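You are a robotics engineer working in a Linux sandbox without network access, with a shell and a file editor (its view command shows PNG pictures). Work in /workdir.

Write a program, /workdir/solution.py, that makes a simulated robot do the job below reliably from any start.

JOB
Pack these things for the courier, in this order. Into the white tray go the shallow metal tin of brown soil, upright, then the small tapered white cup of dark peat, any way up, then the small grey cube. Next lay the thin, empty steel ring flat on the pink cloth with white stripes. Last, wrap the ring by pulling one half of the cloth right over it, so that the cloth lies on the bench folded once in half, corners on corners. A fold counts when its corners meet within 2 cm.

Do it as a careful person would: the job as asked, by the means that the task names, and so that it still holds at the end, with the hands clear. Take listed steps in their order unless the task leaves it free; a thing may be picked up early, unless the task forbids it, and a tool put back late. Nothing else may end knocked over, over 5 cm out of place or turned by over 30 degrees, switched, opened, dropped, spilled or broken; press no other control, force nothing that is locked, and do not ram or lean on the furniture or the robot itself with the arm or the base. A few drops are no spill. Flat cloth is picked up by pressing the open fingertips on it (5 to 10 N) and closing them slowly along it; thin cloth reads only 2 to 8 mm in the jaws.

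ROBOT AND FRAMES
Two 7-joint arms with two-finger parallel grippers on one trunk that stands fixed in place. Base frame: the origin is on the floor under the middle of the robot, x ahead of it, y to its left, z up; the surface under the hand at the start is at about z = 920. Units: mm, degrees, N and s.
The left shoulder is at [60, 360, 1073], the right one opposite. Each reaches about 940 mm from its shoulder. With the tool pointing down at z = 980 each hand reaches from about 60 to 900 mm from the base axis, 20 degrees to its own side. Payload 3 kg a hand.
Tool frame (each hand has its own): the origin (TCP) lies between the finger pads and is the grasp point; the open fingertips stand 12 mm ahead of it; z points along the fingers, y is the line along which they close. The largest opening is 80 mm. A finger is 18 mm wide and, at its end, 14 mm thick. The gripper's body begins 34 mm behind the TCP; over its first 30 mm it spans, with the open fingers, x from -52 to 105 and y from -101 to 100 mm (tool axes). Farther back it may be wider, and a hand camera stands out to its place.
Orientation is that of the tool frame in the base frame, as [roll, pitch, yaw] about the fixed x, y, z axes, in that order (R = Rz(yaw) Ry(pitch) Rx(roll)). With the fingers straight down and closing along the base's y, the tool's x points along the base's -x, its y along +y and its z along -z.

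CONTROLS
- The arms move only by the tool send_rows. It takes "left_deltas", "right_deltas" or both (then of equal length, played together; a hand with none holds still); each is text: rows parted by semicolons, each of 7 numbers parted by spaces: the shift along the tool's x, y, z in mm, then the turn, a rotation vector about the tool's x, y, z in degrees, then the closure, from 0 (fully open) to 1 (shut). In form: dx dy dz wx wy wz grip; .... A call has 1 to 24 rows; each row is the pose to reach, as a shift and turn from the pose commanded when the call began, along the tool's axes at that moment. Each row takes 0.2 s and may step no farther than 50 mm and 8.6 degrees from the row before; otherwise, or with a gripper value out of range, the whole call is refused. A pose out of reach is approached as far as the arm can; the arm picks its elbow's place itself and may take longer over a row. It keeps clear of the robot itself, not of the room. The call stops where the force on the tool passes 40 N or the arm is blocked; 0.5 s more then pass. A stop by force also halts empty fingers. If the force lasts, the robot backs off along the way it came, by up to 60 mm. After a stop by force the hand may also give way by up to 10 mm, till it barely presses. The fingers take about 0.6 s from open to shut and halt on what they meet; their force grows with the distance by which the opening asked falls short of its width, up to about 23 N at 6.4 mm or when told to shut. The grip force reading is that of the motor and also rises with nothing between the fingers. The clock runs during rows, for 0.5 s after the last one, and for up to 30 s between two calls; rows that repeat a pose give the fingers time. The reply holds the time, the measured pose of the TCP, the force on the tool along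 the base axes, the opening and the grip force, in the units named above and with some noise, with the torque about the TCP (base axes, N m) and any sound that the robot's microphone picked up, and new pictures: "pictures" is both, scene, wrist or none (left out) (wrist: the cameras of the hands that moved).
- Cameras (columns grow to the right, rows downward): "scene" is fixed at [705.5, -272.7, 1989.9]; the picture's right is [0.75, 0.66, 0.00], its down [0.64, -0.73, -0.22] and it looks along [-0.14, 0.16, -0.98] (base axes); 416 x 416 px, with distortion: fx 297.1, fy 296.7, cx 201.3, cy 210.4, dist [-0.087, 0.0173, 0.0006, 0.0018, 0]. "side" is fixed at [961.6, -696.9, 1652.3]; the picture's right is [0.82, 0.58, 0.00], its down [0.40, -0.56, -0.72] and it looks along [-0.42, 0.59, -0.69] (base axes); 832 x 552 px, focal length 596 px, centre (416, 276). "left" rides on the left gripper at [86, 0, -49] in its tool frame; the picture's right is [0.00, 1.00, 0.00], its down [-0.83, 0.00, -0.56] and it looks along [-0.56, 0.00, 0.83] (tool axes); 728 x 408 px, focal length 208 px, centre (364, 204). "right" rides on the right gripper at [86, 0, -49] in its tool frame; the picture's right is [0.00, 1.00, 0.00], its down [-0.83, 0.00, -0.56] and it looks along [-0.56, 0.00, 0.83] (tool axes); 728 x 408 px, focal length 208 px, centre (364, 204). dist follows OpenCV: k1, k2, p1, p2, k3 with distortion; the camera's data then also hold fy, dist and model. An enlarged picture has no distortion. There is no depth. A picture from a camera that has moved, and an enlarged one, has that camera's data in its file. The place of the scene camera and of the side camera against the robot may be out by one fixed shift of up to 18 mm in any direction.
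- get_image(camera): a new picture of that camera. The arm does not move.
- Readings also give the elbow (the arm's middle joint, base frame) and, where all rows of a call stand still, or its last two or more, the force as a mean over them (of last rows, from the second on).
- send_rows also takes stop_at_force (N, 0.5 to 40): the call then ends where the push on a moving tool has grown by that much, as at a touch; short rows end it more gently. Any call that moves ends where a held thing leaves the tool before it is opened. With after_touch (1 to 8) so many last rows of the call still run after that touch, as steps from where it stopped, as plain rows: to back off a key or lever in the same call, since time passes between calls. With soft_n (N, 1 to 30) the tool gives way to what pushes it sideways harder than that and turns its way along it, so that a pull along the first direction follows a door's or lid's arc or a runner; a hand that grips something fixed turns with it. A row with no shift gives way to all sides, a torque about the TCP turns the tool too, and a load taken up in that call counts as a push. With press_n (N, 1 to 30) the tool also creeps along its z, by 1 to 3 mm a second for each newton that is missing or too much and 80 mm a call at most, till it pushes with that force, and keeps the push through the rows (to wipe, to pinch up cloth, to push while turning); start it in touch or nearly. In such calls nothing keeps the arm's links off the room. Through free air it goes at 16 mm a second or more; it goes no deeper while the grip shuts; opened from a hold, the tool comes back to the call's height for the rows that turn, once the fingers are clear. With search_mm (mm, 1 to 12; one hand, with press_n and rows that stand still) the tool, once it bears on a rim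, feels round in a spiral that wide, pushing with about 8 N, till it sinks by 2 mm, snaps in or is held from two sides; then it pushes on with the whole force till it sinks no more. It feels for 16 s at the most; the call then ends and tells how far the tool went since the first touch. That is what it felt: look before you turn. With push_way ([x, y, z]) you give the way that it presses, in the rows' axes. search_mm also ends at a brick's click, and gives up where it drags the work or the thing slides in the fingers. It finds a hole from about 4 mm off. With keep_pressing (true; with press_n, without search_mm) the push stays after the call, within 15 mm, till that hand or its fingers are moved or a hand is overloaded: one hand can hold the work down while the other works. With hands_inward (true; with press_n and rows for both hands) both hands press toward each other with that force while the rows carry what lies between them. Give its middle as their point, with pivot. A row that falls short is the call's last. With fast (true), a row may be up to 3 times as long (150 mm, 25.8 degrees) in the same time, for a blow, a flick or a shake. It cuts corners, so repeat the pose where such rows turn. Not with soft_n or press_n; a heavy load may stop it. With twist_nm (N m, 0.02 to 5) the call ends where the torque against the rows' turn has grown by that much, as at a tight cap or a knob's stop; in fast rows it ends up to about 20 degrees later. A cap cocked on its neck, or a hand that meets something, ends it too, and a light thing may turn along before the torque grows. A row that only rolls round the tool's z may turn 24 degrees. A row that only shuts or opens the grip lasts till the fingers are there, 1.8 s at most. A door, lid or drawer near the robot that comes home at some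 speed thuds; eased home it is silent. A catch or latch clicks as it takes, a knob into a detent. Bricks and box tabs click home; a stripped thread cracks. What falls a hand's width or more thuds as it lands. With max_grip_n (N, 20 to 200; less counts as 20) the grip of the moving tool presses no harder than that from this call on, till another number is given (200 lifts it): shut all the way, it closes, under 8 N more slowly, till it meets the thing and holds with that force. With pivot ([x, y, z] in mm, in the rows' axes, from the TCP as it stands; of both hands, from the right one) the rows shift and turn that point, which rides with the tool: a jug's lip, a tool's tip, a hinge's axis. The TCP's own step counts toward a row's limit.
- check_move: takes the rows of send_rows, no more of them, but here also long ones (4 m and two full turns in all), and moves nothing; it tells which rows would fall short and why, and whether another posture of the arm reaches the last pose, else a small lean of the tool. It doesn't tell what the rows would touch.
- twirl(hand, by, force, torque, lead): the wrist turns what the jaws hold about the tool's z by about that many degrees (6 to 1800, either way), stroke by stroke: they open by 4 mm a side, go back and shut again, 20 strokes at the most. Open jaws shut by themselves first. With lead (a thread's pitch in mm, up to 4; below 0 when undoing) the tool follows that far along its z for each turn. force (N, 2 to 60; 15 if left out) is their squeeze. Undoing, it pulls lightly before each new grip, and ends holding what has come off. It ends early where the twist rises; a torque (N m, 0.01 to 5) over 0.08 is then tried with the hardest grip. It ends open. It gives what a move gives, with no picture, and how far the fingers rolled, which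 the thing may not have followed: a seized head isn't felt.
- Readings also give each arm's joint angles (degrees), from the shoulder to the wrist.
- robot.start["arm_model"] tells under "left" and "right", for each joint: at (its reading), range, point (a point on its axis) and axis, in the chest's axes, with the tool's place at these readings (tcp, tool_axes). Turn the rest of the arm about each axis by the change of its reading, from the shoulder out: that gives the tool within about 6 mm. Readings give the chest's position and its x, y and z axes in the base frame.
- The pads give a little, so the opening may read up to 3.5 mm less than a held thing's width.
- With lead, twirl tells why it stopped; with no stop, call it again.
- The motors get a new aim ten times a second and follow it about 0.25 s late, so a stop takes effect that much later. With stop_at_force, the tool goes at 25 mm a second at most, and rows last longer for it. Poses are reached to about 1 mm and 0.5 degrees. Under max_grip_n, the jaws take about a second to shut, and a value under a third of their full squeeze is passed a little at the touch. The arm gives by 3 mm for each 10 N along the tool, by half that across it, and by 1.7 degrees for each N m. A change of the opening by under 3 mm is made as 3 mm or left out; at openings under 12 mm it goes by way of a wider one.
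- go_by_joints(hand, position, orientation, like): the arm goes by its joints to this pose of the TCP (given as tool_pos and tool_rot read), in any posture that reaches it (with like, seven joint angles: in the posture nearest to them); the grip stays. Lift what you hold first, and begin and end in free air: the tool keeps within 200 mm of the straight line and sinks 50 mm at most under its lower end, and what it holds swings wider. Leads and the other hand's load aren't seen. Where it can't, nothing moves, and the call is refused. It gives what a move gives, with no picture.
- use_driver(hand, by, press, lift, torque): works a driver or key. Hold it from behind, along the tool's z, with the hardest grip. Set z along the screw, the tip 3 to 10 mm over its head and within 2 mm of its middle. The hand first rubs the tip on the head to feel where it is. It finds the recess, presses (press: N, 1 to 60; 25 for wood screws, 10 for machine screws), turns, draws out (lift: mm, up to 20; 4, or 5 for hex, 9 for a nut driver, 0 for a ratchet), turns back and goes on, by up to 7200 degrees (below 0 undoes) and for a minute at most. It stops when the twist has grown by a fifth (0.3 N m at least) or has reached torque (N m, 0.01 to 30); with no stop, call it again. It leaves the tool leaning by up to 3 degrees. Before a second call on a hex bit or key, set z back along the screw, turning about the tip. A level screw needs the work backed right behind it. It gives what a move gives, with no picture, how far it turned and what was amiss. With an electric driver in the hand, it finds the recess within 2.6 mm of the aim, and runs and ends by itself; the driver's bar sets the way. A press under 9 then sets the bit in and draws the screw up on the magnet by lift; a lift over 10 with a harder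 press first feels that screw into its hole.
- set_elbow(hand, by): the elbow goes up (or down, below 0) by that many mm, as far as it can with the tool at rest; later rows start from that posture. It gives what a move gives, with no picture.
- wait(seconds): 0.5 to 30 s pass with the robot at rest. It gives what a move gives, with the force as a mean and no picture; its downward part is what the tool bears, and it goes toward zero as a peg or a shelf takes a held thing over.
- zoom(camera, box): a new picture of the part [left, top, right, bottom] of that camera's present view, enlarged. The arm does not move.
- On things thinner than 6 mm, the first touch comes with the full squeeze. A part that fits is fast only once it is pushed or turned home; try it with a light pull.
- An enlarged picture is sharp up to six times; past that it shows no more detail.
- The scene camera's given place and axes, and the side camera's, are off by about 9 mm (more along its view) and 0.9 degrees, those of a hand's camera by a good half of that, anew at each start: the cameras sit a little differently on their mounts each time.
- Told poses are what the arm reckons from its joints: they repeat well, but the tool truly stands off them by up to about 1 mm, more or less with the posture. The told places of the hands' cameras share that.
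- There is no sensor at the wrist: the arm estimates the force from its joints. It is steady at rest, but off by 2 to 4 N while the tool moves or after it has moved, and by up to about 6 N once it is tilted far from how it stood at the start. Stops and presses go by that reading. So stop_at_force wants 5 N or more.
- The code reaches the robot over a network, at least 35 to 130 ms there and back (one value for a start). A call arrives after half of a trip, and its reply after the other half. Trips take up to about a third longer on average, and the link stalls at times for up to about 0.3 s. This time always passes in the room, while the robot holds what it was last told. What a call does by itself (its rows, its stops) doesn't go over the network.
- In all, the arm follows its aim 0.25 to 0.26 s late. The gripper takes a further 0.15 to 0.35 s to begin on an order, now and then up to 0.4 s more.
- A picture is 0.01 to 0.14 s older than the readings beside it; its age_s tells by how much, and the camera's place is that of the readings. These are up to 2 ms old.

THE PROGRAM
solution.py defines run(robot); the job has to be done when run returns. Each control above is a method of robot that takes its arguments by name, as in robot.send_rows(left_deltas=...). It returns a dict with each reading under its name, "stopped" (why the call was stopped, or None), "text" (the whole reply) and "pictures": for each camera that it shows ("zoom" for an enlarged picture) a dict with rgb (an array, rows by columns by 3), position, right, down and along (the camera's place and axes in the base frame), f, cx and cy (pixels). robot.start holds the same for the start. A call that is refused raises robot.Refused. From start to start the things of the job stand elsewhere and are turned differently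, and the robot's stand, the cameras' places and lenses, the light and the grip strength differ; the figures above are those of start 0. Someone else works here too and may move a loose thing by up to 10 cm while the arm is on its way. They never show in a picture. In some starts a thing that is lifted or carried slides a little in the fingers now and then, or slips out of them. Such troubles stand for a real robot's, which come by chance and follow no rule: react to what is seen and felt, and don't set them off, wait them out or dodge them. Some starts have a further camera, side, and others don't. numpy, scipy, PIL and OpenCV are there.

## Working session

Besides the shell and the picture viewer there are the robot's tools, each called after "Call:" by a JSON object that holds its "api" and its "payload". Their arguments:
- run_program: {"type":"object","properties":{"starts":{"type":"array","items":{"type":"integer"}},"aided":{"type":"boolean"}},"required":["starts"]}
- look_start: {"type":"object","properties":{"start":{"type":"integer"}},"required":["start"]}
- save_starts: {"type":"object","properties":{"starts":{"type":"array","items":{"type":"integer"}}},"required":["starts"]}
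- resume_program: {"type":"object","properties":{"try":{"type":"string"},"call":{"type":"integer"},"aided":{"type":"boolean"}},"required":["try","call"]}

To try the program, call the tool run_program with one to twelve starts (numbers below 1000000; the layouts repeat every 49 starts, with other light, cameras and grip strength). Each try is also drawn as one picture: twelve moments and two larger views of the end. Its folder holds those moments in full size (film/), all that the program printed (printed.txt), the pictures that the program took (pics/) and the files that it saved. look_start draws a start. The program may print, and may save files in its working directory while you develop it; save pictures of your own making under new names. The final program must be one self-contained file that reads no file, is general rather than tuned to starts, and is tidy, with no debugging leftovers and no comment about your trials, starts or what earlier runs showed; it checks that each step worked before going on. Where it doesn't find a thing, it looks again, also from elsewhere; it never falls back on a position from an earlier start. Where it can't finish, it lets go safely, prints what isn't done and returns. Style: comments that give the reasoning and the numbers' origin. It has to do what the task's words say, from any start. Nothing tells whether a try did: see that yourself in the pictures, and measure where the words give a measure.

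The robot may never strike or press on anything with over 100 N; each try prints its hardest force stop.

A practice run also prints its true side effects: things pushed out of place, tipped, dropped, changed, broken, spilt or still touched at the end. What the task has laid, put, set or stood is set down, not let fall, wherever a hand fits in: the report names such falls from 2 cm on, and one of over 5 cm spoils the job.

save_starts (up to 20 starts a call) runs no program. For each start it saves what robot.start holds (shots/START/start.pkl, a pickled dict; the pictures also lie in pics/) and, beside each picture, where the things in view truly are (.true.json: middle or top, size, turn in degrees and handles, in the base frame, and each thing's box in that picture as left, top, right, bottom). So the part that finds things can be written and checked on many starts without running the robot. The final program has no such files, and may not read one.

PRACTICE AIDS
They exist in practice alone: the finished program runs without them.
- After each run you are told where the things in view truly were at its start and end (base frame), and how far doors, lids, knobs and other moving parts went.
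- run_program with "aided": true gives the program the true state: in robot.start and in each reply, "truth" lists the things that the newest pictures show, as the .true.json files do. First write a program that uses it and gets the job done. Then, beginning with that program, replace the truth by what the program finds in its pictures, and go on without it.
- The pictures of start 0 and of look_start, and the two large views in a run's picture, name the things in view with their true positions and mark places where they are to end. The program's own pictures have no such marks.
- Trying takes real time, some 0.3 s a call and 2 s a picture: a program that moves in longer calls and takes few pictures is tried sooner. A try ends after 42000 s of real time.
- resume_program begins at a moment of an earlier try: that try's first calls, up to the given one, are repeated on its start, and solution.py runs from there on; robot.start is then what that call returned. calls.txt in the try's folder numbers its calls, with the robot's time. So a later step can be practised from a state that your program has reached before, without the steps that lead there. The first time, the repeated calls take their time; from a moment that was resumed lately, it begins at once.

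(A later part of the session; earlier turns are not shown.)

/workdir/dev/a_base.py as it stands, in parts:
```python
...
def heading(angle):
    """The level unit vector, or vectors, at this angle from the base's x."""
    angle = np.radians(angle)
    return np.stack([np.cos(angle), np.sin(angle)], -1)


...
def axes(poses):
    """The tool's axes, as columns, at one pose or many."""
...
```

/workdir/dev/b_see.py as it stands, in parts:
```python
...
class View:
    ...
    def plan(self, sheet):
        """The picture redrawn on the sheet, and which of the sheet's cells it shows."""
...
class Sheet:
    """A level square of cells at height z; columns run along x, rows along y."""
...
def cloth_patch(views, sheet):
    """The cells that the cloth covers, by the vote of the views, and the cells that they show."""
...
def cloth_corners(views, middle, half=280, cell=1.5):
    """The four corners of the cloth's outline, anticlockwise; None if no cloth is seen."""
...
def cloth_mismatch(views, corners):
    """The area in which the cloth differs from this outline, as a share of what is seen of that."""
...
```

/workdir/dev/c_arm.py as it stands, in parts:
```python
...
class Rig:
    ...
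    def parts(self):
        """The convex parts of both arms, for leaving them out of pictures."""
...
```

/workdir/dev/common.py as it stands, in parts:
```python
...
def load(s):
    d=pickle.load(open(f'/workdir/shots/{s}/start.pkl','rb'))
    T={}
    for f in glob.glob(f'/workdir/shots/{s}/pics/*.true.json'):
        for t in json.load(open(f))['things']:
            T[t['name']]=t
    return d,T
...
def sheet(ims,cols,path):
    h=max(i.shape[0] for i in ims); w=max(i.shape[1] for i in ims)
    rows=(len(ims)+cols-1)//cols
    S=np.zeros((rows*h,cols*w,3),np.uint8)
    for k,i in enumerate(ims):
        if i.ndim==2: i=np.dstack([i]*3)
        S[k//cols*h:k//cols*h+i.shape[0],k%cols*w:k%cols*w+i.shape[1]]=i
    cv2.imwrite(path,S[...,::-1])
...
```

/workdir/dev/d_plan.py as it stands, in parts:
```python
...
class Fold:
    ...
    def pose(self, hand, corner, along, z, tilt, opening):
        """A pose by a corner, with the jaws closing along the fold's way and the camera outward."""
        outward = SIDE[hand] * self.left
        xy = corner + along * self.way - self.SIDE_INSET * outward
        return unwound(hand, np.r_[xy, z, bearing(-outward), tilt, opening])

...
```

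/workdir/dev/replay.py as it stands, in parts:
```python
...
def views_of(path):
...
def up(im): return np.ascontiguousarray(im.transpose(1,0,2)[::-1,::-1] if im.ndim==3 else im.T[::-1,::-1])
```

```bash
cd /workdir/dev; cat c_arm.py d_plan.py
```

```text
# ---------------------------------------------------------------- the arms

def wrist(hand, poses):
    """Where the forearm ends. From the arm's model: 207 mm behind the TCP, 88 mm off its axis."""
    along = axes(poses)[..., 2]
    flange = poses[..., :3] - 207 * along
    back = SHOULDER[hand] - flange
    back -= (back * along).sum(-1, keepdims=True) * along
    return flange + 88 * back / norm(back)[..., None]


def twist(hand, poses):
    """About what the last joint reads; it runs from -209 to 119."""
    return SIDE[hand] * (poses[..., 3] - bearing(poses[..., :2] - SHOULDER[hand][:2]))


def unwound(hand, poses, near=-45):
    """The poses with their yaw counted so that the last joint reads as near as can be to this."""
    poses = np.array(poses, float)
    poses[..., 3] -= SIDE[hand] * 360 * np.round((twist(hand, poses) - near) / 360)
    return poses


def strain(hand, poses):
    """A cost that is 0 for easy poses, about 10 at the arm's limits and steep beyond them."""
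    span = norm(wrist(hand, poses) - SHOULDER[hand])  # 719 when stretched, 170 when folded up
    excess = np.stack([(span - 680) / 32, (260 - span) / 80, (abs(twist(hand, poses) + 45) - 125) / 27])
    return 10 * (np.maximum(excess, 0) ** 3).sum(0) + 100 * (excess > 1.1).any(0)


def steps(path, pace):
    """Poses along the path's straight legs, no farther apart than pace (mm, degrees, mm of opening)."""
    poses = []
    for a, b in zip(path, path[1:]):
        count = max(norm(b[:3] - a[:3]) / pace[0], norm(b[3:5] - a[3:5]) / pace[1], abs(b[5] - a[5]) / pace[2])
        if count > 0.05:
            poses.extend(np.linspace(a, b, int(np.ceil(count)) + 1)[1:])
    return np.array(poses or path[-1:])


# Steps for a row of 0.2 s. The robot allows 50 mm and 8.6 degrees.
BRISK, STEADY, GENTLE = (45, 8, 80), (28, 6, 80), (10, 3, 80)


class Rig:
    """The robot, moved by poses in the base frame."""

    def __init__(self, robot):
        self.robot = robot
        self.pose = {hand: np.r_[np.zeros(5), 80.0] for hand in HANDS}
        self.frame = {}
        self.load = {hand: None for hand in HANDS}  # points of what a hand holds, in its frame
        self.note(robot.start)
        pictures = robot.start["pictures"]
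        # The job sheet tells how far off the cameras' given places and axes may be.
        self.cameras = {hand: Camera(pictures[hand]["rgb"], 4, 0.5) for hand in HANDS}
        self.cameras["scene"] = Camera(pictures["scene"]["rgb"], 20, 1)
        self.scene = pictures["scene"]

    def note(self, reply):
        self.reading = reply
        for hand in HANDS:
            frame = Rotation.from_euler("xyz", reply[hand + "_tool_rot"], degrees=True).as_matrix()
            yaw, tilt = bearing(frame[:2, 1]) - 90, bearing(np.array([-frame[2, 2], frame[2, 0]]))
            pose = np.r_[reply[hand + "_tool_pos"], yaw, tilt, self.pose[hand][5]]
            self.pose[hand] = unwound(hand, pose, reply[hand + "_joint angles"][6])
            self.frame[hand] = frame

    def width(self, hand):
        return self.reading[hand + "_grip_width"]

    def rows(self, hand, poses):
        """The poses as rows for the robot, which count from the tool as it stands."""
        frame = self.frame[hand]
        table = np.c_[(poses[:, :3] - self.pose[hand][:3]) @ frame,
                      Rotation.from_matrix(frame.T @ axes(poses)).as_rotvec(degrees=True),
                      1 - poses[:, 5].clip(0, 80) / 80]
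        return "; ".join(" ".join(f"{value:.3f}" for value in row) for row in table)

    def can_reach(self, hand, path):
        """Ask the robot whether the hand can follow this path from where it is."""
        poses = steps([self.pose[hand], *path], (150, 45, 80))
        return "every row is in reach" in self.robot.check_move(**{hand + "_deltas": self.rows(hand, poses)})["text"]

    def play(self, poses, **options):
        """Send each hand its poses, one to a row. Returns why they were cut short, or None."""
        count = max(map(len, poses.values()))
        calls = int(np.ceil(count / 24))
        for numbers in np.array_split(np.arange(count), calls):
            part = {hand: rows[np.minimum(numbers, len(rows) - 1)] for hand, rows in poses.items()}
            reply = self.robot.send_rows(**{hand + "_deltas": self.rows(hand, rows) for hand, rows in part.items()},
                                         **options)
            for hand, rows in part.items():
                self.pose[hand][5] = rows[-1, 5]
            self.note(reply)
            if reply["stopped"] or "out of reach" in reply["text"]:
                return reply["stopped"] or "out of reach"
        return None

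    def move(self, paths, pace=BRISK, **options):
        """Take each hand along its path. The arm lags by a row, so it rests a row at each bend."""
        poses = {}
        for hand, path in paths.items():
            legs = zip([self.pose[hand], *path], path)
            poses[hand] = np.vstack([[*steps([a, b], pace), b] for a, b in legs if abs(a - b).max() > 2] or path[-1:])
        if why := self.play(poses, **options):
            raise Trouble(f"a move was cut short ({why})")

    def lower(self, hand, pose):
        """Go over the pose and slowly down to it, or to a touch. Returns by how much it fell short."""
        start = self.pose[hand]
        # 7 N is just over what the force reading is off by while the arm moves.
        self.play({hand: steps([start, at_height(pose, start[2] - 5), pose], (5, 3, 80))}, stop_at_force=7)
        return self.pose[hand][2] - pose[2]

    def jaws(self, hand, opening, **options):
        """Open or shut the jaws; such a row lasts till they are there. Returns their width."""
        self.play({hand: opened(self.pose[hand], opening)[None]}, **options)
        return self.width(hand)

    def parts(self):
        """The convex parts of both arms, for leaving them out of pictures."""
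        parts = []
        ball = grid(*[(-55, 55)] * 3)  # the links are about 110 mm thick
        for hand, pose in self.pose.items():
            held = [] if self.load[hand] is None else [self.load[hand]]
            parts += [carried(part, pose) for part in fingers(self.width(hand)) + BODY + held]
            joints = [SHOULDER[hand], np.array(self.reading[hand + "_elbow"]), wrist(hand, pose),
                      pose[:3] - 220 * axes(pose)[:, 2]]
            parts += [np.vstack([a + ball, b + ball]) for a, b in zip(joints, joints[1:])]
        return parts

    def view(self, hand, picture=None):
        picture = picture or self.robot.get_image(camera=hand)["pictures"][hand]
        return View(self.cameras[hand], picture, self.parts())

    def scene_view(self, middle, half):
        """The scene camera's view of a square of the bench; enlarged, it has no distortion."""
        scene = self.scene
        corners = np.c_[middle + grid((-half, half), (-half, half)), np.full(4, BENCH)] - scene["position"]
        q = corners @ np.array([scene["right"], scene["down"], scene["along"]]).T
        pixels = (scene["f"] * q[:, :2] / q[:, 2:] + [scene["cx"], scene["cy"]]).clip(0, scene["rgb"].shape[1::-1])
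        box = [int(value) for value in (*pixels.min(0), *pixels.max(0))]
        return View(self.cameras["scene"], self.robot.zoom(camera="scene", box=box)["pictures"]["zoom"], self.parts())


# ---------------------------------------------------------------- planning

HOPELESS = 80  # a cost that means a collision of some millimetres, or a pose out of reach
HOVER = 45  # from this far over a thing the hand's camera sees all of its top
CARRY = 45  # a load's foot goes this far over the bench: 15 mm over the tray's rim
TILTS = (0, 10, 20, 30, 40, -10, -20, -30)  # leaning clears the rail and lengthens the reach


def crowding(points, obstacles, margin=5.0):
    """A cost for each set of points: 30 for a touch, and a third of that for each margin more."""
    return sum(30 * np.exp(-obstacle.gap(points).min(-1) / margin) for obstacle in obstacles)


def hand_crowding(poses, obstacles, margin=5.0, load=None):
    """The crowding of the hand at each pose, the bench's share included."""
    points = hand_points(poses[:, 5].max())
    body = carried(np.vstack(BODY), poses)
    bench = 30 * np.exp((BENCH - body[..., 2].min(-1)) / margin)
    points = carried(points if load is None else np.vstack([points, load]), poses)
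    return bench + crowding(points, obstacles, margin)


def cheapest(poses, costs, rest):
    """The best pose, with its cost. The dear rest of the cost is reckoned only where it can matter."""
    order, best = np.argsort(costs), (np.inf, None)
    for start in range(0, len(order), 100):
        batch = order[start:start + 100]
        if costs[batch[0]] > min(best[0], HOPELESS):
            break
        totals = costs[batch] + rest(poses[batch])
        if totals.min() < min(best[0], HOPELESS):
            best = totals.min(), poses[batch[totals.argmin()]]
    return best


def best_grip(hand, thing, tilt, obstacles):
    """The best pose with this tilt for taking hold of a thing, with its cost."""
    kind = thing.kind
    # Beside the rail a thing may be taken off its middle, and a cube also a little askew: the
    # jaws then turn it square.
    if kind is CUBE:
        side, skew, offset = grid(range(0, 360, 90), range(-20, 21, 5), range(-15, 16, 5)).T
        yaw, slant = thing.yaw + side + skew, np.radians(abs(skew))
        width = 2 * (kind.half[0] / np.cos(slant) + (abs(offset) + 9) * np.tan(slant))
        costs = 0.25 * (abs(skew) + abs(offset)) + HOPELESS * (width > 70)
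    else:
        yaw, offset = grid(range(0, 360, 10), (-6, 0, 6)).T
        width, costs = np.full(len(yaw), 2 * kind.half[0]), abs(offset)
    lean = np.radians(abs(tilt))
    height = max(kind.grip, 12 * np.cos(lean) + 9.5 * np.sin(lean) + 4)  # the tips stay 4 mm up
    poses = np.c_[thing.xy + offset[:, None] * heading(yaw), np.tile([thing.foot + height, 0, tilt], (len(yaw), 1)),
                  np.minimum(width + 16, 80)]
    poses[:, 3] = yaw
    poses = unwound(hand, poses)
    # With the camera's side down, the camera sees the thing at a poor angle.
    costs = costs + strain(hand, poses) + max(0.06 * tilt, -0.2 * tilt) + 0.004 * abs(twist(hand, poses))

    def rest(batch):
        return hand_crowding(batch, obstacles) + crowding(carried(np.vstack(BODY), batch), [thing], 2.5)

    return cheapest(poses, costs, rest)


def holding(thing, grip, pose):
    """The thing as it stands when the hand that took it at the grip is at this pose."""
    turn = pose[3] - grip[3]
    return replace(thing, xy=pose[:2] + spin(turn) @ (thing.xy - grip[:2]), yaw=thing.yaw + turn,
                   foot=thing.foot + pose[2] - grip[2])


def load_points(thing, grip):
    return (thing.points() - grip[:3]) @ axes(grip)


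def best_set_down(hand, thing, grip, places, obstacles, reserved):
    """The best pose, with its cost, for setting a held thing down on one of the places.

    The tilt stays that of the grip, so the thing stays upright. The reserved things aren't
    there yet: the fingers may use their room, the thing may not.
    """
    number, turn = grid(range(len(places)), range(0, 360, 15)).T
    offset = norm(thing.xy - grip[:2]) * heading(bearing(thing.xy - grip[:2]) + turn)
    poses = np.tile(opened(grip, 2 * thing.kind.half[0] + 10), (len(turn), 1))
    poses[:, :2] = places[number.astype(int), :2] - offset
    poses[:, 2] += places[0, 2] - thing.foot
    poses[:, 3] += turn
    poses = unwound(hand, poses)
    load = load_points(thing, grip)
    tips = np.vstack(fingers(poses[0, 5]))[::2]
    costs = (strain(hand, poses) + 0.006 * abs(poses[:, 3] - grip[3])
             + crowding(carried(load, poses), [*obstacles, *reserved], 4)
             + crowding(carried(tips, poses), obstacles, 4))
    return cheapest(poses, costs, lambda batch: crowding(carried(np.vstack(BODY), batch), obstacles))


def best_transfer(thing, places, obstacles, reserved, barred):
    """The hand and grip that serve best both for taking the thing and for setting it down."""
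    grips = [(*best_grip(hand, thing, tilt, obstacles), hand) for hand in HANDS for tilt in TILTS
             if (hand, tilt) not in barred]
    best = (np.inf, None, None)
    for cost, grip, hand in sorted(grips, key=lambda option: option[0]):
        cost += 0.02 * max(0, -SIDE[hand] * thing.xy[1])  # each hand rather keeps to its side
        if cost < best[0] - 1:
            cost += best_set_down(hand, thing, grip, places, obstacles, reserved)[0]
            best = min(best, (cost, hand, grip), key=lambda option: option[0])
    if best[1] is None:
        raise Trouble(f"no hand has the room and the reach for the {thing.kind.name}")
    return best[1:]


def route(hand, start, goal, obstacles, load=None):
    """A path from pose to pose, as low and short as leaves room: up, across by one bend, and down."""
    way = goal - start
    aside = heading(bearing(way) + 90)
    options = []
    for rise, along, swerve, turn in grid((0, 15, 35, 60, 100, 150), (0.2, 0.5, 0.8), range(-150, 151, 50), (0, 0.5, 1)):
        z = min(start[2], goal[2]) + rise
        bend = np.r_[start[:2] + along * way[:2] + swerve * aside, max(z, start[2] + along * way[2]),
                     start[3:5] + turn * way[3:5], goal[5]]
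        path = [at_height(start, max(start[2], z)), bend, at_height(goal, max(goal[2], z)), goal]
        legs = np.diff([start, *path], axis=0)
        rows = np.maximum(norm(legs[:, :3]) / STEADY[0], norm(legs[:, 3:5]) / STEADY[1]).sum()
        # What is carried high falls far if it slips.
        options.append((0.15 * rows + (0.02 if load is None else 0.35) * rise, path))
    best = (np.inf, None)
    for cost, path in sorted(options, key=lambda option: option[0]):
        if cost > best[0] - 1:
            break
        poses = steps(path[:3], (20, 12, 80))
        crowd = hand_crowding(poses, obstacles, 7, load)
        if not np.isfinite(best[0]):
            ends = hand_crowding(np.array([start, goal]), obstacles, 7, load).max()  # can't be helped
        cost += max(crowd.max() - ends, 0) + 0.1 * crowd.sum() + (strain(hand, poses) > 20).any() * 100
        best = min(best, (cost, path), key=lambda option: option[0])
    return best[1]


# Seats in the tray's frame. They leave each thing about 10 mm all round, and its fingers too.
SEATS = {TIN: (0, -36), CUP: (-45, 28), CUBE: (45, 28)}


def seats(tray, away, packed):
    """The things at their seats, mirrored to suit what is packed and keep the tall cube from a place."""
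    def mirrored(signs):
        return {kind: Thing(kind, tray.xy + spin(tray.yaw) @ (seat * signs), tray.yaw, TRAY_FLOOR)
                for kind, seat in SEATS.items()}

    def cost(things):
        return 5 * sum(norm(things[thing.kind].xy - thing.xy) for thing in packed) - norm(things[CUBE].xy - away)

    return min(map(mirrored, grid((-1, 1), (-1, 1))), key=cost)


def tray_places(tray, kind):
    """Places on the tray's floor where the thing fits."""
    room = np.subtract(TRAY.half, TRAY_WALL + kind.half[0] + 5)
    places = tray.xy + grid(*(np.linspace(-half, half, int(half / 4) + 1) for half in room)) @ spin(tray.yaw).T
    return np.c_[places, np.full(len(places), TRAY_FLOOR)]


class Fold:
    """One way of folding: for each hand, the corner that it takes and the one that this goes onto."""
    # The pinch is 20 mm in from the side and 18 mm in from the edge. It turns a tab of that
    # width over, which opens when let go; a wider tab would stay turned. The tab and the cloth
    # that hangs from the jaws then reach 38 mm beyond the TCP.
    SIDE_INSET, EDGE_INSET, OVERHANG, OPENING = 20, 18, 38, 28
    # The fingertips, 12 mm below the TCP, pinch on the cloth and let go just over its two layers.
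    PINCH_Z, RELEASE_Z = CLOTH_TOP + 12, CLOTH_TOP + 17
    ARC = 105  # the free half is 133 mm long; a lower arc leaves it slack, so the other half lies still

    def __init__(self, source, target):
        self.source, self.target = dict(zip(HANDS, source)), dict(zip(HANDS, target))
        self.middle = np.mean([source, target], (0, 1))
        # Cloth is never quite square, and doesn't shear: a half can only be mirrored in a crease.
        # The corners miss least if that is halfway between square to the sides and along the edges.
        along = unit(np.sum(target - source, 0))
        edge = unit(source[0] + target[0] - source[1] - target[1])
        self.way = unit(2 * along - (along @ edge) * edge)
        self.left = unit(edge - (edge @ self.way) * self.way)

    def mirrored(self, place):
        return place - 2 * ((place - self.middle) @ self.way) * self.way

    def pose(self, hand, corner, along, z, tilt, opening):
        """A pose by a corner, with the jaws closing along the fold's way and the camera outward."""
        outward = SIDE[hand] * self.left
        xy = corner + along * self.way - self.SIDE_INSET * outward
        return unwound(hand, np.r_[xy, z, bearing(-outward), tilt, opening])

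    def ends(self, hand, obstacles):
        """The cost, and the poses of the pinch and the release at the tilts that suit them best."""
        cost, poses = 0, []
        for corner, along, z, dislike in ((self.source[hand], self.EDGE_INSET, self.PINCH_Z, 0.4),
                                          (self.mirrored(self.source[hand]), -self.OVERHANG, self.RELEASE_Z, 0.2)):
            options = np.array([self.pose(hand, corner, along, z, tilt, self.OPENING) for tilt in range(-20, 21, 5)])
            costs = strain(hand, options) + hand_crowding(options, obstacles) + dislike * abs(options[:, 4])
            cost += costs.min()
            poses.append(options[costs.argmin()])
        return cost, *poses

    def arc(self, pinch, release, first, last):
        """Poses along the arc from one angle to another, with the jaws shut."""
        angles = np.radians(np.linspace(first, last, int(abs(last - first) / 10) + 1))[:, None]
        poses = pinch + (release - pinch) * (1 - np.cos(angles)) / 2
        poses[:, 2] += self.ARC * np.sin(angles[:, 0])
        poses[:, 5] = 0
        return poses

    def ring_place(self):
        """On the half that stays, 65 mm from the crease: covered well, and clear of the bend."""
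        return self.middle + 65 * self.way


def folds(corners):
    """The ways of folding for which the hands stand side by side, each on its own side."""
    for i in range(4):
        a, b, c, d = np.roll(corners, i, 0)
        source, target = np.array([[a, b], [d, c]] if a[1] > b[1] else [[b, a], [c, d]])
        if abs(bearing(source[0] - source[1]) - 90) < 60:
            yield Fold(source, target)
```

```bash
cd /workdir/dev; cat e_job.py wrap.py replay.py common.py
```

```text
# ---------------------------------------------------------------- the job

FOUND = 0.42  # things score 0.55 to 0.8 where they are
PARK = {hand: np.array([330, 480 * SIDE[hand], 1220, -45 * SIDE[hand], 10, 80.0]) for hand in HANDS}
# Two stands for the first look, counted from the cloth's middle. They turn the cameras every
# way, which is what tells a mount's errors from the cloth's place.
STANDS = [{"left": (0, 180, 1260, -90, 25, 80), "right": (10, -300, 1260, 20, 15, 80)},
          {"left": (-120, 490, 1270, -10, 12, 80), "right": (0, -80, 1260, 90, 25, 80)}]


class Job:
    def __init__(self, robot):
        self.rig = Rig(robot)
        self.fixed = [Column(hand) for hand in HANDS]
        self.things = {}
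        self.corners = None  # of the cloth, as it lies open
        self.ring_laid = False

    # ---- looking

    def obstacles(self, without=None):
        return self.fixed + [thing for kind, thing in self.things.items() if kind is not without]

    def go(self, goals):
        """Take empty hands to their poses. A hand that is given none gets out of the way."""
        paths = {}
        for hand in sorted(HANDS, key=lambda hand: hand in goals):
            start, goal = self.rig.pose[hand], unwound(hand, goals.get(hand, PARK[hand]))
            if abs(start - goal).max() > 5:
                paths[hand] = [start, *route(hand, start, goal, self.obstacles())]
        tracks = [steps(path, BRISK)[:, :2] for path in paths.values()]
        # Hands are 200 mm wide; where their ways come near each other, one goes after the other.
        if len(tracks) == 2 and norm(tracks[0][:, None] - tracks[1]).min() > 240:
            self.rig.move(paths)
        else:
            for hand, path in paths.items():
                self.rig.move({hand: path})

    def look(self, middle, *hands):
        return [self.rig.view(hand) for hand in hands] + [self.rig.scene_view(middle, 230)]

    def update(self, views, middle, held=None):
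        """Note where the things near this place are now. Returns the kinds that were seen."""
        seen = []
        for kind, old in self.things.items():
            if kind is not held and old.beside(middle) < 200:
                new = spot(kind, views, old.xy, 125, old.foot)
                log("  update", kind.name, new.xy, new.yaw, new.score, new.xy - old.xy)
                if new.score > FOUND:
                    self.things[kind] = new
                    seen.append(kind)
        return seen

    def survey(self):
        """Calibrate the cameras, and find the cloth, the things and what is in the way."""
        rig = self.rig
        views = [rig.view(hand, rig.reading["pictures"][hand]) for hand in HANDS]
        views.append(rig.scene_view(AREA_MIDDLE, 450))
        for stand in STANDS:
            self.corners = cloth_corners(views, AREA_MIDDLE, AREA_HALF, 3)
            middle = AREA_MIDDLE if self.corners is None else self.corners.mean(0)
            rig.move({hand: [np.r_[middle, 0, 0, 0, 0] + pose] for hand, pose in stand.items()})
            views += [rig.view(hand) for hand in HANDS] + [rig.scene_view(AREA_MIDDLE, 450)]
        share = calibrate(views, middle)
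        log("calibrated", share, *[camera.mount for camera in rig.cameras.values()])
        if share < 0.5:
            raise Trouble("the cameras do not agree on the cloth")
        self.corners = cloth_corners(views, middle)
        log("corners", self.corners.ravel())
        rail = find_rail([view for view in views if view.camera is not rig.cameras["scene"]])
        log(rail)
        found = [spot(kind, views, AREA_MIDDLE, AREA_HALF) for kind in (TRAY, TIN, CUP, CUBE, RING)]
        for thing in found:
            log("  found", thing.kind.name, thing.xy, thing.yaw, thing.score)
        self.things = {thing.kind: thing for thing in found if thing.score > FOUND}
        known = [thing.beside for thing in self.things.values()] + ([rail.gap] if rail else [])
        known.append(lambda cells: norm(cells[..., :2] - middle) - 200)
        self.fixed += ([rail] if rail else []) + find_clutter(views, known)

    def search(self, kind):
        """Look for a thing from higher up: round its last place, then all over the bench."""
        places = [self.things[kind].xy] if kind in self.things else []
        views = []
        for place in [*places, *places, *grid((450, 750), (300, 0, -300))]:
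            hand = HANDS[int(place[1] < 0)]
            # Each new look is from another side. With a tilt of 30 the camera looks nearly
            # straight down, from 50 mm beside the TCP.
            yaw = bearing(place - SHOULDER[hand][:2]) - SIDE[hand] * 45 * (len(views) // 2 % 3)
            way = place - SHOULDER[hand][:2]
            stand = SHOULDER[hand][:2] + way * np.clip(norm(way), 330, 600) / norm(way)
            self.go({hand: np.r_[stand, 1150, yaw, 25, 80]})
            views += self.look(place, hand)
            self.update(views[-2:], place, kind)
            thing = spot(kind, views, place, 190)
            log("  search", kind.name, thing.xy, thing.score)
            if thing.score > FOUND:
                self.things[kind] = thing
                return
        raise Trouble(f"the {kind.name} is not to be seen")

    def in_tray(self, kind):
        return self.things[TRAY].beside(self.things[kind].points()).max() < 0

    # ---- moving things

    def places(self, kind):
        """Where the thing may be set down, and the seats that it has to leave free."""
        if kind is RING:
            return np.r_[self.plan_fold().ring_place(), BENCH + 1][None], []
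        tray = self.things[TRAY]
        packed = [self.things[other] for other in list(SEATS)[:list(SEATS).index(kind)]]
        later = list(SEATS)[len(packed) + 1:]
        chosen = seats(tray, self.corners.mean(0), packed)
        return tray_places(tray, kind), [chosen[other] for other in later]

    def approach(self, kind):
        """Bring a hand over the thing and see that it is still there. Returns the hand and its grip."""
        barred = []
        for _ in range(8):
            planned = self.things[kind]
            places, reserved = self.places(kind)
            hand, grip = best_transfer(planned, places, self.obstacles(kind), reserved, barred)
            hover = at_height(grip, planned.foot + kind.height + HOVER)
            log("approach", kind.name, hand, grip)
            if strain(hand, grip) > 1 and not self.rig.can_reach(hand, [at_height(grip, 1100), hover, grip]):
                barred.append((hand, grip[4]))
                continue
            self.go({hand: hover})
            if kind not in self.update(self.look(planned.xy, hand), planned.xy):
                self.search(kind)
                continue
            thing = self.things[kind]
            shift = np.r_[thing.xy - planned.xy, 0, wrap(thing.yaw - planned.yaw, kind.period or 360), 0, 0]
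            if abs(shift).max() < 8:
                return hand, grip + shift
        raise Trouble(f"could not get over the {kind.name}")

    def take(self, hand, kind, grip):
        rig = self.rig
        if rig.lower(hand, grip) > 3:
            raise Trouble(f"the hand met something on its way down to the {kind.name}")
        width = rig.jaws(hand, 0, max_grip_n=20 if kind is RING else 200)  # the thin ring gives
        log("width", width)
        # The pads give by up to 3.5 mm, and the cup is gripped a little under its rim.
        if not -8 < width - 2 * kind.half[0] < 4:
            raise Trouble(f"the jaws read {width:.0f} mm, which is not the {kind.name}")
        rig.load[hand] = load_points(self.things[kind], grip)
        self.carry(hand, kind, [opened(at_height(grip, grip[2] + CARRY), 0)], GENTLE)

    def carry(self, hand, kind, path, pace):
        self.rig.move({hand: path}, pace)
        if self.rig.width(hand) < kind.half[0]:
            raise Trouble(f"the {kind.name} slipped out of the fingers")

    def put(self, hand, kind, grip):
        """Carry the thing to its place, see that the place is still there, and set it down."""
        rig, thing = self.rig, self.things[kind]
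        for _ in range(4):
            places, reserved = self.places(kind)
            pose = best_set_down(hand, thing, grip, places, self.obstacles(kind), reserved)[1]
            if pose is None:
                raise Trouble(f"there is no room to set the {kind.name} down")
            log("put", pose)
            above = opened(at_height(pose, pose[2] + BENCH - places[0, 2] + CARRY), 0)
            self.carry(hand, kind, route(hand, rig.pose[hand], above, self.obstacles(kind), rig.load[hand]), STEADY)
            views = self.look(pose[:2], hand)
            self.update(views, pose[:2], kind)
            if kind is RING and not self.cloth_in_place(views):
                self.find_cloth(views)
            if norm(self.places(kind)[0].mean(0) - places.mean(0)) < 5:
                break
        else:
            raise Trouble(f"the place for the {kind.name} does not stay still")
        short = rig.lower(hand, opened(at_height(pose, pose[2] - 1), 0))
        log("short", short)
        if short > 18:
            raise Trouble(f"the {kind.name} met something on its way down")
        self.things[kind] = holding(thing, grip, pose)
        self.release(hand, kind, pose[5])

    def release(self, hand, kind, opening):
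        rig = self.rig
        rig.jaws(hand, opening, max_grip_n=200)
        rig.load[hand] = None
        rig.move({hand: [at_height(rig.pose[hand], BENCH + kind.height + HOVER + 10)]}, (15, 3, 80))

    def recover(self, hand, kind, grip):
        """After a trouble: set down what the hand still holds where it came from, and draw back."""
        rig = self.rig
        if rig.load[hand] is not None and rig.width(hand) > kind.half[0]:
            above = opened(at_height(grip, grip[2] + CARRY), 0)
            start = at_height(rig.pose[hand], max(above[2], rig.pose[hand][2]))
            rig.move({hand: [start, *route(hand, start, above, self.obstacles(kind), rig.load[hand])]}, STEADY)
            rig.lower(hand, opened(grip, 0))
        elif rig.load[hand] is not None:
            self.things[kind] = replace(self.things[kind], xy=rig.pose[hand][:2])
        self.release(hand, kind, grip[5])

    def bring(self, kind):
        """One step of the packing: do it, look at the result, and do it again if need be."""
        for _ in range(6):
            for needed in (kind, TRAY):
                if needed not in self.things:
                    self.search(needed)
            hand, grip = self.approach(kind)
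            try:
                self.take(hand, kind, grip)
                self.put(hand, kind, grip)
            except Trouble as trouble:
                print(f"Trying again: {trouble}.")
                self.recover(hand, kind, grip)
                self.search(kind)
                continue
            place = self.things[kind].xy
            if kind not in self.update(self.look(place, hand), place):
                self.search(kind)
            if (norm(self.things[RING].xy - place) < 15 if kind is RING else self.in_tray(kind)):
                return
        raise Trouble(f"the {kind.name} would not stay where it was put")

    # ---- the cloth

    def cloth_in_place(self, views):
        share = cloth_mismatch(views, self.corners)
        log("cloth mismatch", share)
        return share < 0.16  # as from a shift of 25 mm

    def find_cloth(self, views=()):
        """Measure the cloth anew, from both sides with the hands that are free."""
        free = [hand for hand in HANDS if self.rig.load[hand] is None]
        middle, views = self.corners.mean(0), list(views)
        for hand in free:
            x, y, *rest = STANDS[hand == "right"][hand]
            pose = np.r_[middle + (x, SIDE[hand] * (170 if len(free) == 2 else 300)), rest]
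            self.rig.move({hand: route(hand, self.rig.pose[hand], unwound(hand, pose), self.obstacles())})
        corners = cloth_corners(views + self.look(middle, *free), middle, 340)
        log("cloth found", corners)
        if corners is None:
            raise Trouble("the cloth is not to be seen")
        self.corners = corners

    def plan_fold(self):
        """The easiest fold; once the ring lies on the cloth, the one that covers it."""
        ring = self.things[RING]

        def cost(fold):
            total = sum(fold.ends(hand, self.obstacles(RING))[0] for hand in HANDS)
            total += 0.1 * fold.way[0]  # of two that are alike, the one toward the robot
            return total + (100 * norm(fold.ring_place() - ring.xy) if self.ring_laid else 0)

        return min(folds(self.corners), key=cost)

    def over_corners(self):
        """Bring both hands over their corners and measure these from near by. Returns the fold."""
        for _ in range(3):
            fold = self.plan_fold()
            self.go({hand: at_height(fold.ends(hand, self.obstacles(RING))[1], BENCH + 90) for hand in HANDS})
            views = self.look(fold.middle, *HANDS)
            source = [cloth_corner(views, corner, corner - fold.middle) for corner in fold.source.values()]
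            log("source", source, fold.source)
            if self.cloth_in_place(views) and all(corner is not None for corner in source):
                shifts = np.array(source) - list(fold.source.values())
                # The far corners are seen again later; till then they are taken to have moved alike.
                return Fold(np.array(source), shifts.mean(0) + list(fold.target.values()))
            self.find_cloth()
        raise Trouble("the cloth's corners are not to be seen")

    def press(self, openings, force):
        """Press the fingertips of both hands on the cloth, for one row at each of these openings."""
        self.rig.play({hand: np.array([opened(self.rig.pose[hand], opening) for opening in openings])
                       for hand in HANDS}, press_n=force)

    def holds_cloth(self):
        log("widths", [self.rig.width(hand) for hand in HANDS])
        return all(self.rig.width(hand) > 0.9 for hand in HANDS)  # it reads 2 mm or more; empty jaws 0.3

    def swing(self, fold, ends, first, last):
        self.rig.play({hand: steps([self.rig.pose[hand], *fold.arc(*ends[hand], first, last)], STEADY)
                       for hand in HANDS})

    def smooth(self, fold, way):
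        """Let go, stroke the tabs open with the rear fingers, and press their bends flat."""
        rig = self.rig
        start = {hand: rig.pose[hand].copy() for hand in HANDS}

        def poses(*points):
            return {hand: [np.r_[pose[:2] + along * way, fold.RELEASE_Z + up, pose[3:5], opening]
                           for along, up, opening in points] for hand, pose in start.items()}

        rig.move({hand: [opened(start[hand], 30)] for hand in HANDS}, (10, 3, 12))
        rig.move(poses((42, 2, 30), (42, 22, 10), (18, 22, 10), (18, 0, 10)), (14, 3, 30))
        self.press([10] * 3, 5)
        rig.move(poses((18, 40, 10)), (20, 3, 30))

    def pull_over(self):
        """One try at the fold. Returns it with its corners as last seen, or None if a grip failed."""
        rig, fold = self.rig, self.over_corners()
        ends = {hand: fold.ends(hand, self.obstacles(RING))[1:] for hand in HANDS}
        log("fold", ends)
        rig.move({hand: [at_height(ends[hand][0], fold.PINCH_Z + 4)] for hand in HANDS}, STEADY)
        self.press([fold.OPENING] * 5, 7)
        self.press([*np.linspace(fold.OPENING, 0, 9)[1:], 0], 7)
        if self.holds_cloth():
            self.swing(fold, ends, 20, 90)
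        if self.holds_cloth():
            # The pinch has dragged the cloth, by some 12 mm.
            views = self.look(fold.middle, *HANDS)
            for hand in HANDS:
                corner = cloth_corner(views, fold.target[hand], fold.target[hand] - fold.middle)
                log("target", hand, fold.target[hand], corner)
                shift = -12 * fold.way if corner is None else corner - fold.target[hand]
                ends[hand][1][:2] += shift
                fold.target[hand] = fold.target[hand] + shift
            self.swing(fold, ends, 100, 180)
        if self.holds_cloth():
            self.smooth(fold, fold.way)
            return fold
        # Lay the cloth open again with whichever hand still has it.
        pinch, release = ends["left"]
        gone = np.clip((rig.pose["left"] - pinch)[:2] @ fold.way / norm((release - pinch)[:2]), 0, 1)
        if gone > 0.02:
            self.swing(fold, ends, np.degrees(np.arccos(1 - 2 * gone)), 20)
            rig.move({hand: [opened(at_height(ends[hand][0], fold.RELEASE_Z), 0)] for hand in HANDS}, STEADY)
        rig.move({hand: [opened(rig.pose[hand], 30), opened(at_height(rig.pose[hand], BENCH + 80), 30)]
                  for hand in HANDS}, (20, 3, 12))
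        return None

    def fold_misses(self, fold):
        """By how much the corners on each side miss each other, as seen from straight above."""
        middle = fold.middle + 75 * fold.way
        self.go({hand: fold.pose(hand, fold.target[hand], -70, BENCH + 170, 20, 30) for hand in HANDS})
        views = self.look(middle, *HANDS)
        misses = []
        for hand in HANDS:
            outward, target = SIDE[hand] * fold.left, fold.target[hand]
            corner = cloth_corner(views, target, outward + fold.way)
            crease = cloth_corner(views, target - 145 * fold.way, outward - fold.way)
            log("folded", hand, corner, crease, target)
            if corner is None or crease is None:
                return [np.inf]
            # A top corner that falls short hides in the outline, but the crease gives it away: of
            # the side's length, what isn't in the lower layer or the bend (16 mm) is in the upper.
            over = self.side - 16 - 2 * (target - crease) @ fold.way
            misses.append(max(norm(corner - target), abs(over)))
            log("  over", over, "outline", corner - target)
        return misses

    def wrap_ring(self):
        self.ring_laid = True
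        self.side = norm(self.corners - np.roll(self.corners, 1, 0)).mean()
        for _ in range(4):
            if fold := self.pull_over():
                miss = max(self.fold_misses(fold))
                if miss > 20:
                    raise Trouble(f"the cloth's corners miss each other by {miss:.0f} mm")
                return
            print("Trying again: a hand lost the cloth.")
            self.find_cloth()
        raise Trouble("the fingers would not hold the cloth")


def run(robot):
    job = Job(robot)
    job.survey()
    for kind in (TIN, CUP, CUBE, RING):
        job.bring(kind)
    job.wrap_ring()
"""Dev wrapper: runs the concatenated parts, logs to log.txt and records the replies."""
import contextlib, pickle, time, traceback, numpy as np, gzip
def source():
    return ''.join(open('/workdir/dev/'+f).read() for f in('a_base.py','b_see.py','c_arm.py','d_plan.py','e_job.py'))
def fmt(x):
    if isinstance(x,(float,np.floating)): return '%.2f'%x
    return str(x)
def log(*a): print(*map(fmt,a),flush=True)
class Rec:
    def __init__(s,robot,replay=None):
        s.old=pickle.load(open(replay[0],'rb'))[:replay[1]+1] if replay else []
        s.robot=robot; s.start=s.old[0][2] if replay else robot.start; s.Refused=robot.Refused; s.calls=[('start',{},dict(s.start))]; s.truth={}; s.t(s.start)
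    def t(s,r):
        for t in r.get('truth',[]):
            if 'centre' not in t: continue
            o=s.truth.get(t['name']); c=np.array(t.get('own_corners',t['centre'])).ravel()
            if o is None or abs(o-c).max()>2.5:
                if o is not None or t['name'] in('wet soil tin','peat crucible','test mortar cube','specimen ring','sample tray','dish cloth'):
                    log('      TRUTH',t['name'],c,*(['yaw %s tilt %s'%(t.get('yaw'),t.get('tilt'))] if 'yaw' in t else []))
                s.truth[t['name']]=c
    def __getattr__(s,name):
        def call(**k):
            if len(s.calls)<len(s.old):
                assert s.old[len(s.calls)][0]==name,(len(s.calls),name,s.old[len(s.calls)][0]); r=s.old[len(s.calls)][2]
            else:
                if len(s.calls)==len(s.old): log('=== LIVE')
                r=getattr(s.robot,name)(**k)
            s.calls.append((name,k,dict(r))); n=len(s.calls)-1
            if name=='send_rows':
                extra=[l for l in r['text'].split('\n') if not l.startswith(('left_','right_','chest','clock')) and 'allow a turn' not in l]
                H=[h for h in('left','right') if h+'_deltas' in k]
                log('    #%d t%.1f'%(n,r['clock']),'rows',k[H[0]+'_deltas'].count(';')+1,*['%s %s F%s w%.1f g%.0f'%(h[0],np.array(r[h+'_tool_pos']),np.array(r[h+'_force']).round(0),r[h+'_grip_width'],r[h+'_grasp_force']) for h in H],(r['stopped'] or '')[:70],*[e for e in extra if e!=r['stopped']])
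            elif name=='check_move': log('    #%d check'%n,r['text'])
            s.t(r)
            return r
        return call
def go(robot,entry='run',replay=None):
    np.set_printoptions(precision=1,suppress=True,linewidth=220)
    with open('log.txt','w') as f, contextlib.redirect_stdout(f):
        G={'log':log,'__name__':'__main__'}; exec(compile(source(),'sol','exec'),G); open('sol.txt','w').write(source())
        rec=Rec(robot,replay); t=time.time(); end='ok'
        try: (G[entry] if isinstance(entry,str) else lambda r:entry(r,G))(rec)
        except Exception as e: traceback.print_exc(file=f); end=repr(e)
        log('wall',time.time()-t,'cpu',time.process_time())
        pickle.dump(rec.calls,open('calls.pkl','wb'))
    print(end,*[l for l in open('log.txt') if l.startswith(('Trying','Not done','Done'))])
"""Offline: rebuild calibrated views for each picture of a recorded run."""
import pickle, numpy as np, cv2, wrap
from common import sheet
G={'log':lambda *a:None,'__name__':'__main__'}; exec(wrap.source(),G); globals().update({k:v for k,v in G.items() if k not in('wrap','__name__')}); wrapa=G['wrap']
np.set_printoptions(precision=1,suppress=True,linewidth=200)
def views_of(path):
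    C=pickle.load(open(path,'rb'))
    class R: start=C[0][2]
    rig=Rig(R); V={}
    first=[rig.view(h,C[0][2]['pictures'][h]) for h in HANDS]
    for n,(name,k,r) in enumerate(C):
        if 'left_tool_pos' in r: rig.note(r)
        if name=='get_image' and k['camera'] in HANDS: V[n]=rig.view(k['camera'],r['pictures'][k['camera']])
        if name=='zoom': V[n]=View(rig.cameras[k['camera']],r['pictures']['zoom'],rig.parts())
        if n==9:
            S=first+list(V.values()); calibrate(S,cloth_corners(S,AREA_MIDDLE,AREA_HALF,3).mean(0))
    return C,V
def up(im): return np.ascontiguousarray(im.transpose(1,0,2)[::-1,::-1] if im.ndim==3 else im.T[::-1,::-1])
import pickle, json, glob, numpy as np, cv2, os
def load(s):
    d=pickle.load(open(f'/workdir/shots/{s}/start.pkl','rb'))
    T={}
    for f in glob.glob(f'/workdir/shots/{s}/pics/*.true.json'):
        for t in json.load(open(f))['things']:
            T[t['name']]=t
    return d,T
def starts():
    return sorted(int(x) for x in os.listdir('/workdir/shots'))
def sheet(ims,cols,path):
    h=max(i.shape[0] for i in ims); w=max(i.shape[1] for i in ims)
    rows=(len(ims)+cols-1)//cols
    S=np.zeros((rows*h,cols*w,3),np.uint8)
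    for k,i in enumerate(ims):
        if i.ndim==2: i=np.dstack([i]*3)
        S[k//cols*h:k//cols*h+i.shape[0],k%cols*w:k%cols*w+i.shape[1]]=i
    cv2.imwrite(path,S[...,::-1])
def pic(path):
    p=json.load(open(path[:-4]+'.json'))
    for k in ('position','right','down','along','dist'):
        if k in p: p[k]=np.array(p[k],float)
    p['rgb']=cv2.imread(path)[...,::-1].copy()
    return p
```

```bash
cd /workdir/dev; ls -la /tmp/top.txt; pgrep -a top; cat > t_mis.py <<'E'
from replay import *
C,V=views_of('/workdir/data/runs/008_1.pkl')
print([(n,C[n][0],C[n][1].get('camera')) for n in V])
S=[V[n] for n in V if n<=9]
corners=cloth_corners(S,cloth_corners(S,AREA_MIDDLE,AREA_HALF,3).mean(0)); print(corners)
ims=[]
for ns in ([73,74,75],):
    views=[V[n] for n in ns]
    sh=Sheet(corners.mean(0),280,CLOTH_TOP,1.4)
    for v in views:
        im,shown=v.plan(sh); im=im.copy(); im[~shown]//=3; ims.append(up(im))
    p,seen=cloth_patch(views,sh); ims.append(up((p*150+seen*100).astype(np.uint8)))
    for v in views:
        p,seen=cloth_patch([v],sh); ims.append(up((p*150+seen*100).astype(np.uint8)))
sheet(ims,4,'/workdir/view/mis.png')
E
python t_mis.py
```

```text
-rw-r--r-- 1 agent agent 0 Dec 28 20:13 /tmp/top.txt
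[(1, 'zoom', 'scene'), (3, 'get_image', 'left'), (4, 'get_image', 'right'), (5, 'zoom', 'scene'), (7, 'get_image', 'left'), (8, 'get_image', 'right'), (9, 'zoom', 'scene'), (12, 'get_image', 'left'), (13, 'zoom', 'scene'), (19, 'get_image', 'left'), (20, 'zoom', 'scene'), (24, 'get_image', 'left'), (25, 'zoom', 'scene'), (27, 'get_image', 'left'), (28, 'zoom', 'scene'), (34, 'get_image', 'left'), (35, 'zoom', 'scene'), (39, 'get_image', 'left'), (40, 'zoom', 'scene'), (42, 'get_image', 'left'), (43, 'zoom', 'scene'), (49, 'get_image', 'left'), (50, 'zoom', 'scene'), (54, 'get_image', 'left'), (55, 'zoom', 'scene'), (57, 'get_image', 'left'), (58, 'zoom', 'scene'), (64, 'get_image', 'left'), (65, 'zoom', 'scene'), (69, 'get_image', 'left'), (70, 'zoom', 'scene'), (73, 'get_image', 'left'), (74, 'get_image', 'right'), (75, 'zoom', 'scene'), (80, 'get_image', 'left'), (81, 'get_image', 'right'), (82, 'zoom', 'scene'), (84, 'get_image', 'left'), (85, 'get_image', 'right'), (86, 'zoom', 'scene'), (89, 'get_image', 'left'), (90, 'get_image', 'right'), (91, 'zoom', 'scene')]
[[ 358.2   35.5]
 [ 354.4 -265.8]
 [ 656.6 -273.3]
 [ 660.2   15.8]]
```

View /workdir/view/mis.png

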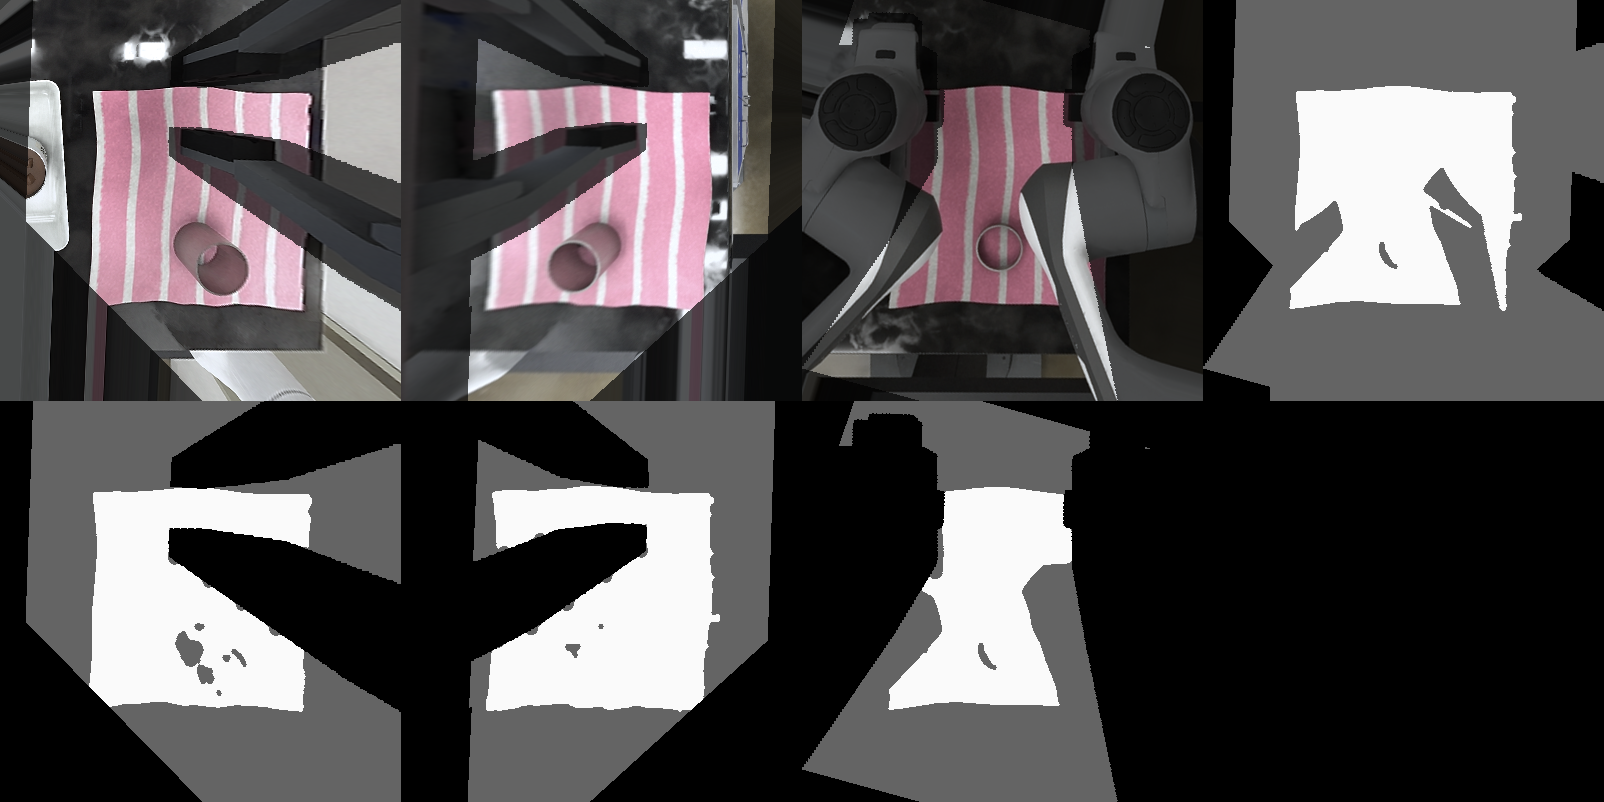

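```bash
cd /workdir/dev; cat > t_fk.py <<'E'
from replay import *
C=pickle.load(open('/workdir/data/runs/008_1.pkl','rb'))
M=C[0][2]['arm_model']; print(M['left']); print(M['right'])
E
python t_fk.py
```

```text
{'at': [7.82, -23.8, 7.26, 116.37, 2.9, 87.25, 14.27], 'range': [[-164.0, 164.0], [-99.0, 99.0], [-164.0, 164.0], [6.0, 174.0], [-164.0, 164.0], [-33.0, 179.0], [-209.0, 119.0]], 'point': [[60.0, 360.0, 0.0], [60.0, 360.0, 0.0], [-66.3, 377.4, 289.1], [6.4, 356.8, 322.2], [380.8, 256.8, 386.1], [380.8, 256.8, 386.1], [466.1, 235.1, 279.1]], 'axis': [[0.0, 0.0, -1.0], [0.1361, 0.9907, 0.0], [0.3998, -0.0549, -0.9149], [0.2496, 0.967, 0.051], [-0.9678, 0.2472, 0.0478], [0.2475, 0.9689, 0.0005], [-0.0003, -0.0005, 1.0]], 'slides': [False, False, False, False, False, False, False], 'tcp': [466.1, 235.2, 179.1], 'tool_axes': [[-1.0, 0.0012, -0.0003], [0.0012, 1.0, 0.0005], [0.0003, 0.0005, -1.0]]}
{'at': [12.22, 5.16, 5.03, 95.02, -0.51, 79.83, 17.36], 'range': [[-164.0, 164.0], [-99.0, 99.0], [-164.0, 164.0], [6.0, 174.0], [-164.0, 164.0], [-33.0, 179.0], [-209.0, 119.0]], 'point': [[60.0, -360.0, 0.0], [60.0, -360.0, 0.0], [87.8, -354.0, 314.7], [166.2, -329.6, 307.3], [541.2, -213.4, 320.8], [541.2, -213.4, 320.8], [625.2, -187.2, 213.8]], 'axis': [[0.0, 0.0, 1.0], [-0.2117, 0.9773, 0.0], [0.0879, 0.019, 0.9959], [-0.2963, 0.9551, 0.0079], [0.9397, 0.293, -0.1764], [-0.2978, 0.9546, -0.0008], [0.0005, -0.0007, -1.0]], 'slides': [False, False, False, False, False, False, False], 'tcp': [625.3, -187.3, 113.8], 'tool_axes': [[-1.0, 0.0005, -0.0005], [0.0005, 1.0, -0.0007], [0.0005, -0.0007, -1.0]]}
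```

```bash
cd /workdir/dev; python - <<'E'
s=open('c_arm.py').read()
old=s[s.index("            joints = [SHOULDER[hand], np.array(self.reading"):s.index("        return parts")]
new='''            # The last joint tells which way the wrist lies. The forearm bows round it on the inner side.
            flange, last = pose[:3] - 207 * axes(pose)[:, 2], self.reading[hand + "_joint angles"][6]
            back, outward = heading(np.array([last, last + 90])) * (1, SIDE[hand]) @ axes(pose).T[:2]
            elbow, joint = np.array(self.reading[hand + "_elbow"]), flange + 88 * back
            bow = joint - 75 * outward
            for link in ([SHOULDER[hand], elbow], [elbow, joint, bow, (elbow + 2 * bow) / 3], [joint, flange]):
                parts.append(np.vstack([point + ball for point in link]))
'''
s=s.replace(old,new)
open('c_arm.py','w').write(s)
E
cat > t_mask.py <<'E'
from replay import *
C,V=views_of('/workdir/data/runs/008_1.pkl')
ims=[]
for n in (1,5,9,13,28,43,50,65,70,75,82,91):
    v=V[n]; im=v.rgb.copy(); im[v.open==0]=im[v.open==0]//2+np.array([0,60,0],np.uint8); ims.append(im)
sheet(ims,4,'/workdir/view/mis.png')
S=[V[n] for n in V if n<=9]
corners=cloth_corners(S,cloth_corners(S,AREA_MIDDLE,AREA_HALF,3).mean(0))
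for ns in ([64,65],[69,70],[73,74,75]):
    print(ns,[round(cloth_mismatch([V[n] for n in ns],corners+d),3) for d in ([0,0],[10,0],[0,10],[25,0],[0,25],[50,0])])
E
python t_mask.py
```

```text
[64, 65] [np.float64(0.04), np.float64(0.055), np.float64(0.098), np.float64(0.137), np.float64(0.199), np.float64(0.256)]
[69, 70] [np.float64(0.047), np.float64(0.058), np.float64(0.104), np.float64(0.146), np.float64(0.203), np.float64(0.268)]
[73, 74, 75] [np.float64(0.06), np.float64(0.071), np.float64(0.104), np.float64(0.17), np.float64(0.205), np.float64(0.336)]
```

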